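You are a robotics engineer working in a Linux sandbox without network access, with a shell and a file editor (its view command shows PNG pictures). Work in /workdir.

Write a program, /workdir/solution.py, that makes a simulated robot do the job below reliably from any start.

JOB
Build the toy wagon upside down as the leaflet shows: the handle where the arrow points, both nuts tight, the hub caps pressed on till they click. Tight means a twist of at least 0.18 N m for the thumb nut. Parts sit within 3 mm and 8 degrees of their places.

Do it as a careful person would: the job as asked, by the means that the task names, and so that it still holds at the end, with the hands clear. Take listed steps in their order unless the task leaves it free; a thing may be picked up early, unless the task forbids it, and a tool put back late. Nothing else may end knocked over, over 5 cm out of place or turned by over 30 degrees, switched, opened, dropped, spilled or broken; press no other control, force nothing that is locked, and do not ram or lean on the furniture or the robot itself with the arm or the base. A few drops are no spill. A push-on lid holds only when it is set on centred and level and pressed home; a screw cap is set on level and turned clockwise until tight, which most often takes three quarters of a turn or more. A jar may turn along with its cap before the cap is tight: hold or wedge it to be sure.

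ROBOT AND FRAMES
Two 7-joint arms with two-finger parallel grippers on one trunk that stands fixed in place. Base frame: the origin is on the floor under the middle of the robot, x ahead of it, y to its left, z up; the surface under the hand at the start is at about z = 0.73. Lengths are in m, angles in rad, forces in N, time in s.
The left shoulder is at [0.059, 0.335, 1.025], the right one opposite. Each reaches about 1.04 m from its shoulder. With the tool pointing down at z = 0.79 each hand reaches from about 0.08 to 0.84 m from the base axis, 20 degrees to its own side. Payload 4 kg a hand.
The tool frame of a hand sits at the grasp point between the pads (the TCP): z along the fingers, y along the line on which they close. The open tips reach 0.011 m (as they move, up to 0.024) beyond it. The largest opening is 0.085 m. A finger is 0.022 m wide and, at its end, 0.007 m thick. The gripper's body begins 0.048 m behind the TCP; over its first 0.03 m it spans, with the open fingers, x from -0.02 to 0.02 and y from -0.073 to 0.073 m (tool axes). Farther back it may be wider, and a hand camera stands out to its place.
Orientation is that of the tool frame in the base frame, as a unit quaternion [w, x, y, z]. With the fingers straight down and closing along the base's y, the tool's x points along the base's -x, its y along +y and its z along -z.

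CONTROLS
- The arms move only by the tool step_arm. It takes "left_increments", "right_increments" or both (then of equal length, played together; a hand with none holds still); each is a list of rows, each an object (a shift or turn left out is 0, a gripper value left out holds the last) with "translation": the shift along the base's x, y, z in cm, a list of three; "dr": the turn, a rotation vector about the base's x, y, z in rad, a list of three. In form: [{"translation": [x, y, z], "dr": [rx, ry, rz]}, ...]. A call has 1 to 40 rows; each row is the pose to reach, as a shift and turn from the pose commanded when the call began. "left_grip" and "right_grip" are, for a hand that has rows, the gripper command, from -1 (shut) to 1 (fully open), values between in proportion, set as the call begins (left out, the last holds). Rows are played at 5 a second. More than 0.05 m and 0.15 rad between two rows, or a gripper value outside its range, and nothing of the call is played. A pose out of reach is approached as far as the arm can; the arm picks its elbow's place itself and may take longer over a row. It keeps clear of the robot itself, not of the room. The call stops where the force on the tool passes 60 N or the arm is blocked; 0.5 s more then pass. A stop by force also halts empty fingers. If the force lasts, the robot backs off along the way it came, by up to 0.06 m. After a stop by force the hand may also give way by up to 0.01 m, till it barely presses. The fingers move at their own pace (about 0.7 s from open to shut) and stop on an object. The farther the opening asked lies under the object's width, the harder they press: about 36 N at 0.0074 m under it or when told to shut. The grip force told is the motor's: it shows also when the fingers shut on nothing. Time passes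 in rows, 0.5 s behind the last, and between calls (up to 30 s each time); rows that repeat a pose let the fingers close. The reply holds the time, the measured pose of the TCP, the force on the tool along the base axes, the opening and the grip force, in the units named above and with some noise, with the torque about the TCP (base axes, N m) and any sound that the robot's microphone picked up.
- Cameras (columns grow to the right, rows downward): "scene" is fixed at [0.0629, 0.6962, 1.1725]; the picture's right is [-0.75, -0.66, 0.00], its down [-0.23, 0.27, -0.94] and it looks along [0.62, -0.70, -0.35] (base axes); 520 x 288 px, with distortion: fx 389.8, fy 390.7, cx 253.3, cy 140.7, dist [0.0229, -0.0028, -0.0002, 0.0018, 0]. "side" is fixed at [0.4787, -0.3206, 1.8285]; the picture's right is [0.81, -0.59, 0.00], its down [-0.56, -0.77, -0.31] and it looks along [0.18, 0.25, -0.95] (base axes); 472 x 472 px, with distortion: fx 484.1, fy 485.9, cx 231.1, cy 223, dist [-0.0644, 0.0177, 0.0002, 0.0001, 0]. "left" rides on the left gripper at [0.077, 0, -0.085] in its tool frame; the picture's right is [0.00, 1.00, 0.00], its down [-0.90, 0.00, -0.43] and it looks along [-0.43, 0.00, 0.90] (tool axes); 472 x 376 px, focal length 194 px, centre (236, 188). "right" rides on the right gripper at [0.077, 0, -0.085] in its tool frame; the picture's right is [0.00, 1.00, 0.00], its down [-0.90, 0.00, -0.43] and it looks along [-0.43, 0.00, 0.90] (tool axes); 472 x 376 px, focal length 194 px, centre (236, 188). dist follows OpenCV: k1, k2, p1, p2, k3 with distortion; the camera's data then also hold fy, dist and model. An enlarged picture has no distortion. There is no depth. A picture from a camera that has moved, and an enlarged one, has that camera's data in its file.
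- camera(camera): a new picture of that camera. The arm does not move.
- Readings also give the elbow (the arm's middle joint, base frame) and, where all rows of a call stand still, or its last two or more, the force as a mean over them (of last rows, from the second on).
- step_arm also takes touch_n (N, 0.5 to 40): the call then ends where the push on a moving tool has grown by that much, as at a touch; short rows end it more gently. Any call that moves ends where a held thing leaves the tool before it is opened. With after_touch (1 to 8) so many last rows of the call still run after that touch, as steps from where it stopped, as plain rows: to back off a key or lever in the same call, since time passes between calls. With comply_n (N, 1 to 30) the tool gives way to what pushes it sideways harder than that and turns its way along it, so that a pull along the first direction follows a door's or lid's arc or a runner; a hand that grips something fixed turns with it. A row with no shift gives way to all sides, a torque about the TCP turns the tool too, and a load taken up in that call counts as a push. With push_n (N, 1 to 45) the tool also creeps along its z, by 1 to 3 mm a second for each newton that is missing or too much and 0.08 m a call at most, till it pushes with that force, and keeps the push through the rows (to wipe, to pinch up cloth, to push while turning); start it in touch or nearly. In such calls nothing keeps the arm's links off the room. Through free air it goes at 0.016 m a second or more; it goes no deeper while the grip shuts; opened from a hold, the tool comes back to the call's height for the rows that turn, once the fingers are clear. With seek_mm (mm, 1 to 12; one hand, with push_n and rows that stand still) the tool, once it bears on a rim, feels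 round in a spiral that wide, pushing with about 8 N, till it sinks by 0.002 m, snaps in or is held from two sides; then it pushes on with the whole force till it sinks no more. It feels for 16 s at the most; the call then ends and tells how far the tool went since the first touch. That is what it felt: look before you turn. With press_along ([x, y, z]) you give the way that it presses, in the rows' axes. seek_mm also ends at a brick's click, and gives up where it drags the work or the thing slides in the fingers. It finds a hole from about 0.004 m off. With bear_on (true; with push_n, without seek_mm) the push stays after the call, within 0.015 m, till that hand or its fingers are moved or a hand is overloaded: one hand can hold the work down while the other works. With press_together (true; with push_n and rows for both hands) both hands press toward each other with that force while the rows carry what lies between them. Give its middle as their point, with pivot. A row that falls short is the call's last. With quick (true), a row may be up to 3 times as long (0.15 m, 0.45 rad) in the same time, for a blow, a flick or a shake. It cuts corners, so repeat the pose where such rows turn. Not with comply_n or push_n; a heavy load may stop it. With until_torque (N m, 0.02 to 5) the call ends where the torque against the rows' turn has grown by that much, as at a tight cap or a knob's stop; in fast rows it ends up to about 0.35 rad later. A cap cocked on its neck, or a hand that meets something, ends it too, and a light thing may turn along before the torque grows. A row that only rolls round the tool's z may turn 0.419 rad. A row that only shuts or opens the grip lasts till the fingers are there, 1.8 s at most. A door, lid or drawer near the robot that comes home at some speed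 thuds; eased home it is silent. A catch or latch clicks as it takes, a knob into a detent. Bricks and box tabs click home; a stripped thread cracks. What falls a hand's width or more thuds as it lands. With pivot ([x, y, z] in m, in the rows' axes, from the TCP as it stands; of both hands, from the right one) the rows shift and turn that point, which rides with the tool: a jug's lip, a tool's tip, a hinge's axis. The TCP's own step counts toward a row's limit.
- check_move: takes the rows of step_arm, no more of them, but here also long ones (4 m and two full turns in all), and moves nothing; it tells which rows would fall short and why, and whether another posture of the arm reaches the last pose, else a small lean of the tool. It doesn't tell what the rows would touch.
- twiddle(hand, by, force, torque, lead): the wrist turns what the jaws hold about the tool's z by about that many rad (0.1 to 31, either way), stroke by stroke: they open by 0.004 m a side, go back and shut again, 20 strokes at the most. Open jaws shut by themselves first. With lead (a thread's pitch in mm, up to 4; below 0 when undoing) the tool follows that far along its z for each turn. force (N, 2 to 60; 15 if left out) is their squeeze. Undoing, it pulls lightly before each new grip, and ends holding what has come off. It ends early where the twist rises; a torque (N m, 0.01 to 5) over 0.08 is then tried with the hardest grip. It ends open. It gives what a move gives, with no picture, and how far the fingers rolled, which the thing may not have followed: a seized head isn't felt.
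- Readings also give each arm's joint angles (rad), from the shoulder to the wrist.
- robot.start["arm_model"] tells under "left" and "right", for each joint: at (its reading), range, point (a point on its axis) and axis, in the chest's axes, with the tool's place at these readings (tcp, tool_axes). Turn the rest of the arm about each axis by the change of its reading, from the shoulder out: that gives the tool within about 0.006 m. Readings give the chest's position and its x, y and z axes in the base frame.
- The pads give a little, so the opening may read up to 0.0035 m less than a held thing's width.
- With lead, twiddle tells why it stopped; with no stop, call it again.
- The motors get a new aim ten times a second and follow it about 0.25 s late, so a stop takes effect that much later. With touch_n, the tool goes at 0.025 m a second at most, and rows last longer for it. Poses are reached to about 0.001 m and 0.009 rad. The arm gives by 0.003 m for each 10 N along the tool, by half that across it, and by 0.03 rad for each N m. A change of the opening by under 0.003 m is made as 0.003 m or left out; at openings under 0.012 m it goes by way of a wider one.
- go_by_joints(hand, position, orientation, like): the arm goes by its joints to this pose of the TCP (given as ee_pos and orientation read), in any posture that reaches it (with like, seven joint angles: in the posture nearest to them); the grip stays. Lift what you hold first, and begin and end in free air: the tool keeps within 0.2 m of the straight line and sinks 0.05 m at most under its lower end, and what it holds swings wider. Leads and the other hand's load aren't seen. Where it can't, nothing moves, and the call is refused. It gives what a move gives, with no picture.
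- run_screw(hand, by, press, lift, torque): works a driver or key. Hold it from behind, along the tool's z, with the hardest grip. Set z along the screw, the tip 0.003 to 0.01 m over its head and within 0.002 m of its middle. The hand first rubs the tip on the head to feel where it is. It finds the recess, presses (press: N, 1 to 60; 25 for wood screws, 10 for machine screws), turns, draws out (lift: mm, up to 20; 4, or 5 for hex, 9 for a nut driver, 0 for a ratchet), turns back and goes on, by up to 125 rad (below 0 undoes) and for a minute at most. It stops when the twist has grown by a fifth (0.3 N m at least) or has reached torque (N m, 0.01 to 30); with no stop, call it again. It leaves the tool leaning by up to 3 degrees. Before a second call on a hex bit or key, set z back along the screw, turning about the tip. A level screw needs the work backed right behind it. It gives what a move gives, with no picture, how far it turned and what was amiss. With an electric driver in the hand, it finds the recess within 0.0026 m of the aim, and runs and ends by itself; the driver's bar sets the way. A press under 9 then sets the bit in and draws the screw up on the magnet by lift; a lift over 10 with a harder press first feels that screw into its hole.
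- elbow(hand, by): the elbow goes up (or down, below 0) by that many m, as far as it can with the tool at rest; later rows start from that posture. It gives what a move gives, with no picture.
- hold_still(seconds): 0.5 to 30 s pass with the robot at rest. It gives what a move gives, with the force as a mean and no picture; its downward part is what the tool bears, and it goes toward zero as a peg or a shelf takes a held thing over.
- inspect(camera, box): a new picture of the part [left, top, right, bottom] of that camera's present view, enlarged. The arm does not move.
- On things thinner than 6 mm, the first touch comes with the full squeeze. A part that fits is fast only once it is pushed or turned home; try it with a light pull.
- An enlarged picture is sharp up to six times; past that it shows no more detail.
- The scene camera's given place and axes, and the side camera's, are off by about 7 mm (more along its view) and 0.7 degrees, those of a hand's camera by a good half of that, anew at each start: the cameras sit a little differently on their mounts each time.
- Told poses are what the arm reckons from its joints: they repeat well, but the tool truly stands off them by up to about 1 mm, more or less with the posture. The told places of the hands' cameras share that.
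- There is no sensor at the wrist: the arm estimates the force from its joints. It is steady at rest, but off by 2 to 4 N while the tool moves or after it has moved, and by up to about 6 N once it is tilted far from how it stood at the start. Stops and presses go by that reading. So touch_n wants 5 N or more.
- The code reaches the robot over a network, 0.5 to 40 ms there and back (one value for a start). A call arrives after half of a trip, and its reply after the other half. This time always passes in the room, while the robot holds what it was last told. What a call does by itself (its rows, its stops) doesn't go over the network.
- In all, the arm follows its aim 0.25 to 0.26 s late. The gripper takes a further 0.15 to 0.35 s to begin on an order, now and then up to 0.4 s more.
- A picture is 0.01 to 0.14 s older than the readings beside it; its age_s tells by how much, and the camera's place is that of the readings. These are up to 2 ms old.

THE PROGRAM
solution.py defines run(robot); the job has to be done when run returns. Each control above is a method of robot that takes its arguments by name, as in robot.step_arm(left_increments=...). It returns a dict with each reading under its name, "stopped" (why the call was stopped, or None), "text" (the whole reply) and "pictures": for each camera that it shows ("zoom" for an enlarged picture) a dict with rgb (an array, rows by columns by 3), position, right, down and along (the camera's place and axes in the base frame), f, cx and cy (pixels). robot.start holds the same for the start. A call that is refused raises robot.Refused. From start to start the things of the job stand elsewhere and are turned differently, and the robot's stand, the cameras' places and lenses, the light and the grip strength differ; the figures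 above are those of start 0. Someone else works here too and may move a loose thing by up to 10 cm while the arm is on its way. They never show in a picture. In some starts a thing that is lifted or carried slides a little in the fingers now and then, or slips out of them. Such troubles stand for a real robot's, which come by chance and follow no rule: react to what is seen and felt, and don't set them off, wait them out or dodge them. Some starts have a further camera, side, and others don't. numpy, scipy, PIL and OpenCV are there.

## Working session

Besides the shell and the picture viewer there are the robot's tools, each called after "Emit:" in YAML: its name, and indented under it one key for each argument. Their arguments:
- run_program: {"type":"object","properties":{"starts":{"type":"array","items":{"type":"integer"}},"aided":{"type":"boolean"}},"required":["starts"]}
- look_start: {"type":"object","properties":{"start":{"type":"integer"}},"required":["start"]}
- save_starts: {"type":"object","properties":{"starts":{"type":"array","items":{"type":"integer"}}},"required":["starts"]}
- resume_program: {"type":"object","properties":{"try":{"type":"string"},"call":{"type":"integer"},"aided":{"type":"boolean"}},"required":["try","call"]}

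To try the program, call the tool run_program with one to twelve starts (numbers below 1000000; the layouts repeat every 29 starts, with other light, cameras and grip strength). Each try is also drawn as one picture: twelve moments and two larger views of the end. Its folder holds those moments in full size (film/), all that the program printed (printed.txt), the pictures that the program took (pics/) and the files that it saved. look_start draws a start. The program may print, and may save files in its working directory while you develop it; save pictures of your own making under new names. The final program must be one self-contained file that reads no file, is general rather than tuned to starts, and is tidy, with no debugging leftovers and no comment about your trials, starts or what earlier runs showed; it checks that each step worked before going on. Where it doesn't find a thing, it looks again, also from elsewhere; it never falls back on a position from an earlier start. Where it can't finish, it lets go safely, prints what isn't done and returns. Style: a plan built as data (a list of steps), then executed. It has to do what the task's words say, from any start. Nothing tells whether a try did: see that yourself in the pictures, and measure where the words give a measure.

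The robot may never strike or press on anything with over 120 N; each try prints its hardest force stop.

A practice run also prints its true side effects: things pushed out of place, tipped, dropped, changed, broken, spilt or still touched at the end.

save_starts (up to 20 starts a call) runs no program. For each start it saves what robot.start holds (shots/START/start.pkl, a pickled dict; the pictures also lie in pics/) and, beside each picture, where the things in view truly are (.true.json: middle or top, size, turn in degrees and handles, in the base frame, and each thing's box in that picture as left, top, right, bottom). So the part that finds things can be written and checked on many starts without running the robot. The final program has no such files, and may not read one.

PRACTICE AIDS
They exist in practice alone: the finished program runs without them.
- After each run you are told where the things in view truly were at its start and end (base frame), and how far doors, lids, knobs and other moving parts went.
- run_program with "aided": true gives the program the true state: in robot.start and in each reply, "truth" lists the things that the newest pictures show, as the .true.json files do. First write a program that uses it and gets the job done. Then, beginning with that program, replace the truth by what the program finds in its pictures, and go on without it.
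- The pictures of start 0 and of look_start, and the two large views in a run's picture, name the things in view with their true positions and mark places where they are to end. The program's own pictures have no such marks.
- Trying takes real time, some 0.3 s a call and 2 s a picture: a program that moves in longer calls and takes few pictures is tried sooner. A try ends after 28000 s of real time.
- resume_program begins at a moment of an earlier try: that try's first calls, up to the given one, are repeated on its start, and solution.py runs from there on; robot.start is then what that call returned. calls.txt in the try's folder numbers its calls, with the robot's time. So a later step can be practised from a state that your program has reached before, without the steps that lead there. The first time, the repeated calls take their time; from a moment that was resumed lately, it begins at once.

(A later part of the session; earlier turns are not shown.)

Emit:
run_program:
  starts: [58,60,61,63,65,68,70,73]
  aided: true

```text
start 58: the program ran to its end; ended at 663 s after 592 calls; force stops 0; side effects: none; picture: runs/024_start58/film.png
truly, at the start (base frame, m): wagon bed middle [0.712, 0.03, 0.778], turned -98.0 degrees; axle beam middle [0.579, 0.273, 0.747], turned -93.0 degrees; wagon wheel middle [0.725, 0.305, 0.764], turned -176.0 degrees; wagon wheel middle [0.73, 0.239, 0.764], turned -176.0 degrees; thick washer middle [0.867, -0.223, 0.74], turned -106.0 degrees; axle beam middle [0.548, -0.301, 0.747], turned -125.0 degrees; wagon wheel middle [0.745, -0.219, 0.764], turned 2.0 degrees; wagon wheel middle [0.747, -0.285, 0.764], turned 2.0 degrees; thick washer middle [0.853, -0.271, 0.74], turned -106.0 degrees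; wagon handle middle [0.896, 0.155, 0.736], turned 7.0 degrees; hub cap middle [0.626, 0.137, 0.739], turned -115.0 degrees; hub cap middle [0.769, 0.148, 0.739], turned -78.0 degrees; thumb nut middle [0.567, -0.391, 0.737], turned -92.0 degrees; hub cap middle [0.568, -0.16, 0.739], turned -115.0 degrees; hub cap middle [0.635, -0.304, 0.739], turned -84.0 degrees; thumb nut middle [0.688, -0.372, 0.737], turned -127.0 degrees
truly, at the end (base frame, m): wagon bed middle [0.6, -0.011, 0.778], turned -87.0 degrees; axle beam middle [0.53, -0.015, 0.787], turned -87.0 degrees; wagon wheel middle [0.725, 0.305, 0.764], turned -176.0 degrees; wagon wheel middle [0.73, 0.239, 0.764], turned -176.0 degrees; thick washer middle [0.867, -0.223, 0.74], turned -106.0 degrees; axle beam middle [0.67, -0.007, 0.787], turned -87.0 degrees; wagon wheel middle [0.745, -0.219, 0.764], turned 2.0 degrees; wagon wheel middle [0.747, -0.285, 0.764], turned 2.0 degrees; thick washer middle [0.853, -0.271, 0.74], turned -106.0 degrees; wagon handle middle [0.741, -0.004, 0.799], turned -88.0 degrees; hub cap middle [0.626, 0.137, 0.739], turned -115.0 degrees; hub cap middle [0.769, 0.148, 0.739], turned -78.0 degrees; thumb nut middle [0.567, -0.391, 0.737], turned -92.0 degrees; hub cap middle [0.568, -0.16, 0.739], turned -115.0 degrees; hub cap middle [0.635, -0.304, 0.739], turned -84.0 degrees; thumb nut middle [0.688, -0.372, 0.737], turned -127.0 degrees
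Trouble with the rear washer: no hand can take the washer the right way.
Not done: rear washer, front washer, rear nut, front nut, rear left wheel, rear right wheel, front left wheel, front right wheel, rear left cap, rear right cap, front left cap, front right cap.

start 60: the program ran to its end; ended at 1202 s after 844 calls; force stops 0; side effects: none; picture: runs/024_start60/film.png
truly, at the start (base frame, m): wagon bed middle [0.677, 0.001, 0.778], turned -83.0 degrees; axle beam middle [0.586, 0.297, 0.747], turned -97.0 degrees; wagon wheel middle [0.713, 0.29, 0.764], turned -178.0 degrees; wagon wheel middle [0.716, 0.224, 0.764], turned -178.0 degrees; thick washer middle [0.836, -0.135, 0.74], turned -88.0 degrees; axle beam middle [0.551, -0.224, 0.747], turned -90.0 degrees; wagon wheel middle [0.741, -0.207, 0.764], turned 4.0 degrees; wagon wheel middle [0.746, -0.273, 0.764], turned 4.0 degrees; thick washer middle [0.838, -0.185, 0.74], turned -88.0 degrees; wagon handle middle [0.8, 0.207, 0.736], turned 3.0 degrees; hub cap middle [0.556, 0.149, 0.739], turned -127.0 degrees; hub cap middle [0.53, 0.282, 0.739], turned -115.0 degrees; thumb nut middle [0.632, -0.328, 0.737], turned -97.0 degrees; hub cap middle [0.731, -0.127, 0.739], turned -91.0 degrees; hub cap middle [0.663, -0.192, 0.739], turned -53.0 degrees; thumb nut middle [0.819, -0.315, 0.737], turned -57.0 degrees
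truly, at the end (base frame, m): wagon bed middle [0.591, 0.025, 0.778], turned -83.0 degrees; axle beam middle [0.66, 0.035, 0.787], turned -84.0 degrees; wagon wheel middle [0.652, 0.108, 0.787], turned -175.0 degrees; wagon wheel middle [0.513, 0.091, 0.787], turned -64.0 degrees; thick washer middle [0.661, 0.034, 0.817], turned -51.0 degrees; axle beam middle [0.522, 0.017, 0.787], turned -83.0 degrees; wagon wheel middle [0.531, -0.055, 0.787], turned -173.0 degrees; wagon wheel middle [0.669, -0.039, 0.787], turned -174.0 degrees; thick washer middle [0.521, 0.018, 0.802], turned -49.0 degrees; wagon handle middle [0.731, 0.045, 0.8], turned -82.0 degrees; hub cap middle [0.511, 0.11, 0.788], turned 7.0 degrees; hub cap middle [0.65, 0.127, 0.788], turned 6.0 degrees; thumb nut middle [0.521, 0.017, 0.817], turned -10.0 degrees; hub cap middle [0.671, -0.058, 0.788], turned 6.0 degrees; hub cap middle [0.533, -0.075, 0.788], turned -173.0 degrees; thumb nut middle [0.66, 0.034, 0.829], turned 9.0 degrees
Trouble with the front handle: it does not sit as it should.
Not done: front handle.

start 61: the program ran to its end; ended at 1083 s after 737 calls; force stops 0; side effects: none; picture: runs/024_start61/film.png
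truly, at the start (base frame, m): wagon bed middle [0.675, -0.025, 0.778], turned -78.0 degrees; axle beam middle [0.522, 0.243, 0.747], turned -98.0 degrees; wagon wheel middle [0.706, 0.256, 0.764], turned -161.0 degrees; wagon wheel middle [0.727, 0.193, 0.764], turned -161.0 degrees; thick washer middle [0.846, -0.208, 0.74], turned -101.0 degrees; axle beam middle [0.546, -0.293, 0.747], turned -86.0 degrees; wagon wheel middle [0.74, -0.181, 0.764], turned -3.0 degrees; wagon wheel middle [0.737, -0.247, 0.764], turned -3.0 degrees; thick washer middle [0.836, -0.257, 0.74], turned -101.0 degrees; wagon handle middle [0.824, 0.281, 0.736], turned -3.0 degrees; hub cap middle [0.594, 0.089, 0.739], turned -52.0 degrees; hub cap middle [0.573, 0.232, 0.739], turned -64.0 degrees; thumb nut middle [0.596, -0.382, 0.737], turned -113.0 degrees; hub cap middle [0.623, -0.206, 0.739], turned -72.0 degrees; hub cap middle [0.564, -0.16, 0.739], turned -120.0 degrees; thumb nut middle [0.808, -0.327, 0.737], turned -72.0 degrees
truly, at the end (base frame, m): wagon bed middle [0.576, 0.042, 0.778], turned -73.0 degrees; axle beam middle [0.509, 0.022, 0.787], turned -74.0 degrees; wagon wheel middle [0.621, 0.133, 0.787], turned -135.0 degrees; wagon wheel middle [0.488, 0.092, 0.787], turned -164.0 degrees; thick washer middle [0.508, 0.022, 0.802], turned -41.0 degrees; axle beam middle [0.643, 0.062, 0.787], turned -73.0 degrees; wagon wheel middle [0.53, -0.048, 0.787], turned -163.0 degrees; wagon wheel middle [0.664, -0.008, 0.787], turned -163.0 degrees; thick washer middle [0.643, 0.063, 0.818], turned -35.0 degrees; wagon handle middle [0.709, 0.088, 0.8], turned -69.0 degrees; hub cap middle [0.483, 0.111, 0.788], turned -164.0 degrees; hub cap middle [0.615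, 0.151, 0.788], turned 17.0 degrees; thumb nut middle [0.509, 0.022, 0.817], turned -27.0 degrees; hub cap middle [0.67, -0.026, 0.788], turned -163.0 degrees; hub cap middle [0.535, -0.067, 0.788], turned 16.0 degrees; thumb nut middle [0.643, 0.062, 0.829], turned -17.0 degrees
Trouble with the front handle: the handle is not where it was seen.
Not done: front handle.

start 63: the program ran to its end; ended at 1167 s after 790 calls; force stops 0; side effects: none; picture: runs/024_start63/film.png
truly, at the start (base frame, m): wagon bed middle [0.671, 0.016, 0.778], turned -124.0 degrees; axle beam middle [0.542, 0.237, 0.747], turned -100.0 degrees; wagon wheel middle [0.739, 0.251, 0.764], turned 164.0 degrees; wagon wheel middle [0.72, 0.188, 0.764], turned 164.0 degrees; thick washer middle [0.932, -0.169, 0.74], turned -105.0 degrees; axle beam middle [0.573, -0.307, 0.747], turned -108.0 degrees; wagon wheel middle [0.736, -0.19, 0.764], turned 1.0 degrees; wagon wheel middle [0.737, -0.256, 0.764], turned 1.0 degrees; thick washer middle [0.919, -0.217, 0.74], turned -105.0 degrees; wagon handle middle [0.897, 0.232, 0.736], turned -3.0 degrees; hub cap middle [0.654, 0.186, 0.739], turned -89.0 degrees; hub cap middle [0.598, 0.225, 0.739], turned -122.0 degrees; thumb nut middle [0.643, -0.359, 0.737], turned -76.0 degrees; hub cap middle [0.741, -0.128, 0.739], turned -89.0 degrees; hub cap middle [0.59, -0.162, 0.739], turned -89.0 degrees; thumb nut middle [0.791, -0.339, 0.737], turned -120.0 degrees
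truly, at the end (base frame, m): wagon bed middle [0.583, 0.029, 0.778], turned -84.0 degrees; axle beam middle [0.514, 0.022, 0.787], turned -83.0 degrees; wagon wheel middle [0.644, 0.11, 0.787], turned -174.0 degrees; wagon wheel middle [0.505, 0.095, 0.787], turned -173.0 degrees; thick washer middle [0.514, 0.022, 0.802], turned -26.0 degrees; axle beam middle [0.653, 0.037, 0.787], turned -83.0 degrees; wagon wheel middle [0.523, -0.051, 0.787], turned -172.0 degrees; wagon wheel middle [0.661, -0.036, 0.787], turned 6.0 degrees; thick washer middle [0.653, 0.037, 0.816], turned -16.0 degrees; wagon handle middle [0.722, 0.05, 0.798], turned -79.0 degrees; hub cap middle [0.503, 0.114, 0.788], turned -173.0 degrees; hub cap middle [0.642, 0.129, 0.788], turned 7.0 degrees; thumb nut middle [0.514, 0.021, 0.817], turned 10.0 degrees; hub cap middle [0.663, -0.055, 0.788], turned 6.0 degrees; hub cap middle [0.525, -0.07, 0.788], turned 7.0 degrees; thumb nut middle [0.653, 0.036, 0.829], turned -73.0 degrees
Trouble with the front handle: it does not sit as it should.
Not done: front handle.

start 65: the program ran to its end; ended at 199 s after 173 calls; force stops 0; side effects: none; picture: runs/024_start65/film.png
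truly, at the start (base frame, m): wagon bed middle [0.644, 0.032, 0.778], turned -115.0 degrees; axle beam middle [0.567, 0.225, 0.747], turned -114.0 degrees; wagon wheel middle [0.723, 0.249, 0.764], turned -167.0 degrees; wagon wheel middle [0.738, 0.185, 0.764], turned -167.0 degrees; thick washer middle [0.805, -0.158, 0.74], turned -81.0 degrees; axle beam middle [0.587, -0.175, 0.747], turned -89.0 degrees; wagon wheel middle [0.728, -0.129, 0.764], turned -16.0 degrees; wagon wheel middle [0.71, -0.193, 0.764], turned -16.0 degrees; thick washer middle [0.813, -0.208, 0.74], turned -81.0 degrees; wagon handle middle [0.848, 0.102, 0.736], turned 3.0 degrees; hub cap middle [0.634, 0.222, 0.739], turned -80.0 degrees; hub cap middle [0.634, 0.267, 0.739], turned -114.0 degrees; thumb nut middle [0.602, -0.324, 0.737], turned -92.0 degrees; hub cap middle [0.648, -0.12, 0.739], turned -83.0 degrees; hub cap middle [0.655, -0.283, 0.739], turned -93.0 degrees; thumb nut middle [0.706, -0.266, 0.737], turned -94.0 degrees
truly, at the end (base frame, m): wagon bed middle [0.598, -0.025, 0.778], turned -98.0 degrees; axle beam middle [0.567, 0.225, 0.747], turned -114.0 degrees; wagon wheel middle [0.723, 0.249, 0.764], turned -167.0 degrees; wagon wheel middle [0.738, 0.185, 0.764], turned -167.0 degrees; thick washer middle [0.805, -0.158, 0.74], turned -81.0 degrees; axle beam middle [0.74, -0.35, 0.747], turned -120.0 degrees; wagon wheel middle [0.728, -0.129, 0.764], turned -16.0 degrees; wagon wheel middle [0.71, -0.193, 0.764], turned -16.0 degrees; thick washer middle [0.813, -0.208, 0.74], turned -81.0 degrees; wagon handle middle [0.848, 0.102, 0.736], turned 3.0 degrees; hub cap middle [0.634, 0.222, 0.739], turned -80.0 degrees; hub cap middle [0.634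, 0.267, 0.739], turned -114.0 degrees; thumb nut middle [0.602, -0.324, 0.737], turned -92.0 degrees; hub cap middle [0.643, -0.188, 0.739], turned -87.0 degrees; hub cap middle [0.655, -0.283, 0.739], turned -93.0 degrees; thumb nut middle [0.706, -0.266, 0.737], turned -94.0 degrees
Trouble with the rear beam: a wheel is in the way of the bed.
Not done: rear beam, front beam, front handle, rear washer, front washer, rear nut, front nut, rear left wheel, rear right wheel, front left wheel, front right wheel, rear left cap, rear right cap, front left cap, front right cap.

start 68: the program ran to its end; ended at 1009 s after 644 calls; force stops 0; side effects: none; picture: runs/024_start68/film.png
truly, at the start (base frame, m): wagon bed middle [0.656, -0.04, 0.778], turned -107.0 degrees; axle beam middle [0.595, 0.303, 0.747], turned -82.0 degrees; wagon wheel middle [0.74, 0.319, 0.764], turned 173.0 degrees; wagon wheel middle [0.732, 0.254, 0.764], turned 173.0 degrees; thick washer middle [0.841, -0.182, 0.74], turned -62.0 degrees; axle beam middle [0.587, -0.254, 0.747], turned -85.0 degrees; wagon wheel middle [0.708, -0.203, 0.764], turned 4.0 degrees; wagon wheel middle [0.712, -0.268, 0.764], turned 4.0 degrees; thick washer middle [0.865, -0.226, 0.74], turned -62.0 degrees; wagon handle middle [0.869, 0.158, 0.736], turned 33.0 degrees; hub cap middle [0.635, 0.148, 0.739], turned -60.0 degrees; hub cap middle [0.644, 0.258, 0.739], turned -95.0 degrees; thumb nut middle [0.652, -0.37, 0.737], turned -98.0 degrees; hub cap middle [0.53, -0.167, 0.739], turned -66.0 degrees; hub cap middle [0.649, -0.252, 0.739], turned -70.0 degrees; thumb nut middle [0.792, -0.341, 0.737], turned -119.0 degrees
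truly, at the end (base frame, m): wagon bed middle [0.597, 0.0, 0.778], turned -95.0 degrees; axle beam middle [0.666, -0.005, 0.787], turned -95.0 degrees; wagon wheel middle [0.673, 0.068, 0.787], turned -5.0 degrees; wagon wheel middle [0.532, 0.079, 0.787], turned 176.0 degrees; thick washer middle [0.527, 0.007, 0.802], turned 69.0 degrees; axle beam middle [0.527, 0.006, 0.787], turned -94.0 degrees; wagon wheel middle [0.522, -0.067, 0.787], turned 175.0 degrees; wagon wheel middle [0.66, -0.078, 0.787], turned -6.0 degrees; thick washer middle [0.667, -0.006, 0.818], turned 72.0 degrees; wagon handle middle [0.737, -0.012, 0.8], turned -95.0 degrees; hub cap middle [0.675, 0.088, 0.788], turned 175.0 degrees; hub cap middle [0.534, 0.099, 0.788], turned -4.0 degrees; thumb nut middle [0.527, 0.006, 0.817], turned -23.0 degrees; hub cap middle [0.52, -0.086, 0.788], turned 176.0 degrees; hub cap middle [0.658, -0.097, 0.788], turned 175.0 degrees; thumb nut middle [0.667, -0.006, 0.829], turned -82.0 degrees
Not done: front handle.

start 70: the program ran to its end; ended at 117 s after 145 calls; force stops 0; side effects: none; picture: runs/024_start70/film.png
truly, at the start (base frame, m): wagon bed middle [0.669, 0.021, 0.778], turned -117.0 degrees; axle beam middle [0.602, 0.283, 0.747], turned -86.0 degrees; wagon wheel middle [0.72, 0.325, 0.764], turned 176.0 degrees; wagon wheel middle [0.716, 0.259, 0.764], turned 176.0 degrees; thick washer middle [0.867, -0.177, 0.74], turned -107.0 degrees; axle beam middle [0.548, -0.273, 0.747], turned -98.0 degrees; wagon wheel middle [0.737, -0.225, 0.764], turned 8.0 degrees; wagon wheel middle [0.747, -0.29, 0.764], turned 8.0 degrees; thick washer middle [0.852, -0.225, 0.74], turned -107.0 degrees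; wagon handle middle [0.847, 0.252, 0.736], turned 28.0 degrees; hub cap middle [0.697, 0.179, 0.739], turned -124.0 degrees; hub cap middle [0.539, 0.201, 0.739], turned -113.0 degrees; thumb nut middle [0.627, -0.361, 0.737], turned -104.0 degrees; hub cap middle [0.581, -0.158, 0.739], turned -125.0 degrees; hub cap middle [0.52, -0.172, 0.739], turned -106.0 degrees; thumb nut middle [0.682, -0.382, 0.737], turned -57.0 degrees
truly, at the end (base frame, m): wagon bed middle [0.669, 0.021, 0.778], turned -117.0 degrees; axle beam middle [0.602, 0.283, 0.747], turned -86.0 degrees; wagon wheel middle [0.72, 0.325, 0.764], turned 176.0 degrees; wagon wheel middle [0.716, 0.259, 0.764], turned 176.0 degrees; thick washer middle [0.867, -0.177, 0.74], turned -107.0 degrees; axle beam middle [0.548, -0.273, 0.747], turned -98.0 degrees; wagon wheel middle [0.737, -0.225, 0.764], turned 8.0 degrees; wagon wheel middle [0.747, -0.29, 0.764], turned 8.0 degrees; thick washer middle [0.852, -0.225, 0.74], turned -107.0 degrees; wagon handle middle [0.847, 0.252, 0.736], turned 28.0 degrees; hub cap middle [0.697, 0.179, 0.739], turned -124.0 degrees; hub cap middle [0.539, 0.201, 0.739], turned -113.0 degrees; thumb nut middle [0.627, -0.361, 0.737], turned -104.0 degrees; hub cap middle [0.581, -0.158, 0.739], turned -125.0 degrees; hub cap middle [0.52, -0.172, 0.739], turned -106.0 degrees; thumb nut middle [0.682, -0.382, 0.737], turned -57.0 degrees
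Trouble with the rear beam: the right arm did not get to its pose.
Not done: rear beam, front beam, front handle, rear washer, front washer, rear nut, front nut, rear left wheel, rear right wheel, front left wheel, front right wheel, rear left cap, rear right cap, front left cap, front right cap.

start 73: the program ran to its end; ended at 533 s after 425 calls; force stops 0; side effects: none; picture: runs/024_start73/film.png
truly, at the start (base frame, m): wagon bed middle [0.713, -0.02, 0.778], turned -91.0 degrees; axle beam middle [0.558, 0.258, 0.747], turned -123.0 degrees; wagon wheel middle [0.733, 0.28, 0.764], turned 173.0 degrees; wagon wheel middle [0.726, 0.215, 0.764], turned 173.0 degrees; thick washer middle [0.832, -0.153, 0.74], turned -86.0 degrees; axle beam middle [0.575, -0.292, 0.747], turned -85.0 degrees; wagon wheel middle [0.739, -0.153, 0.764], turned -18.0 degrees; wagon wheel middle [0.719, -0.216, 0.764], turned -18.0 degrees; thick washer middle [0.835, -0.202, 0.74], turned -86.0 degrees; wagon handle middle [0.824, 0.215, 0.736], turned 0.0 degrees; hub cap middle [0.603, 0.146, 0.739], turned -52.0 degrees; hub cap middle [0.654, 0.292, 0.739], turned -101.0 degrees; thumb nut middle [0.737, -0.281, 0.737], turned -92.0 degrees; hub cap middle [0.559, -0.073, 0.739], turned -63.0 degrees; hub cap middle [0.631, -0.176, 0.739], turned -65.0 degrees; thumb nut middle [0.711, -0.359, 0.737], turned -85.0 degrees
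truly, at the end (base frame, m): wagon bed middle [0.598, -0.011, 0.778], turned -94.0 degrees; axle beam middle [0.528, -0.006, 0.787], turned -94.0 degrees; wagon wheel middle [0.733, 0.28, 0.764], turned 173.0 degrees; wagon wheel middle [0.726, 0.215, 0.764], turned 173.0 degrees; thick washer middle [0.832, -0.153, 0.74], turned -86.0 degrees; axle beam middle [0.667, -0.015, 0.787], turned -94.0 degrees; wagon wheel middle [0.739, -0.153, 0.764], turned -18.0 degrees; wagon wheel middle [0.719, -0.216, 0.764], turned -18.0 degrees; thick washer middle [0.835, -0.202, 0.74], turned -86.0 degrees; wagon handle middle [0.824, 0.215, 0.736], turned 0.0 degrees; hub cap middle [0.603, 0.146, 0.739], turned -52.0 degrees; hub cap middle [0.654, 0.292, 0.739], turned -101.0 degrees; thumb nut middle [0.737, -0.281, 0.737], turned -92.0 degrees; hub cap middle [0.651, -0.289, 0.739], turned -83.0 degrees; hub cap middle [0.631, -0.176, 0.739], turned -65.0 degrees; thumb nut middle [0.711, -0.359, 0.737], turned -85.0 degrees
Trouble with the front handle: no handle is in sight.
Not done: rear beam, front handle, rear washer, front washer, rear nut, front nut, rear left wheel, rear right wheel, front left wheel, front right wheel, rear left cap, rear right cap, front left cap, front right cap.
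```

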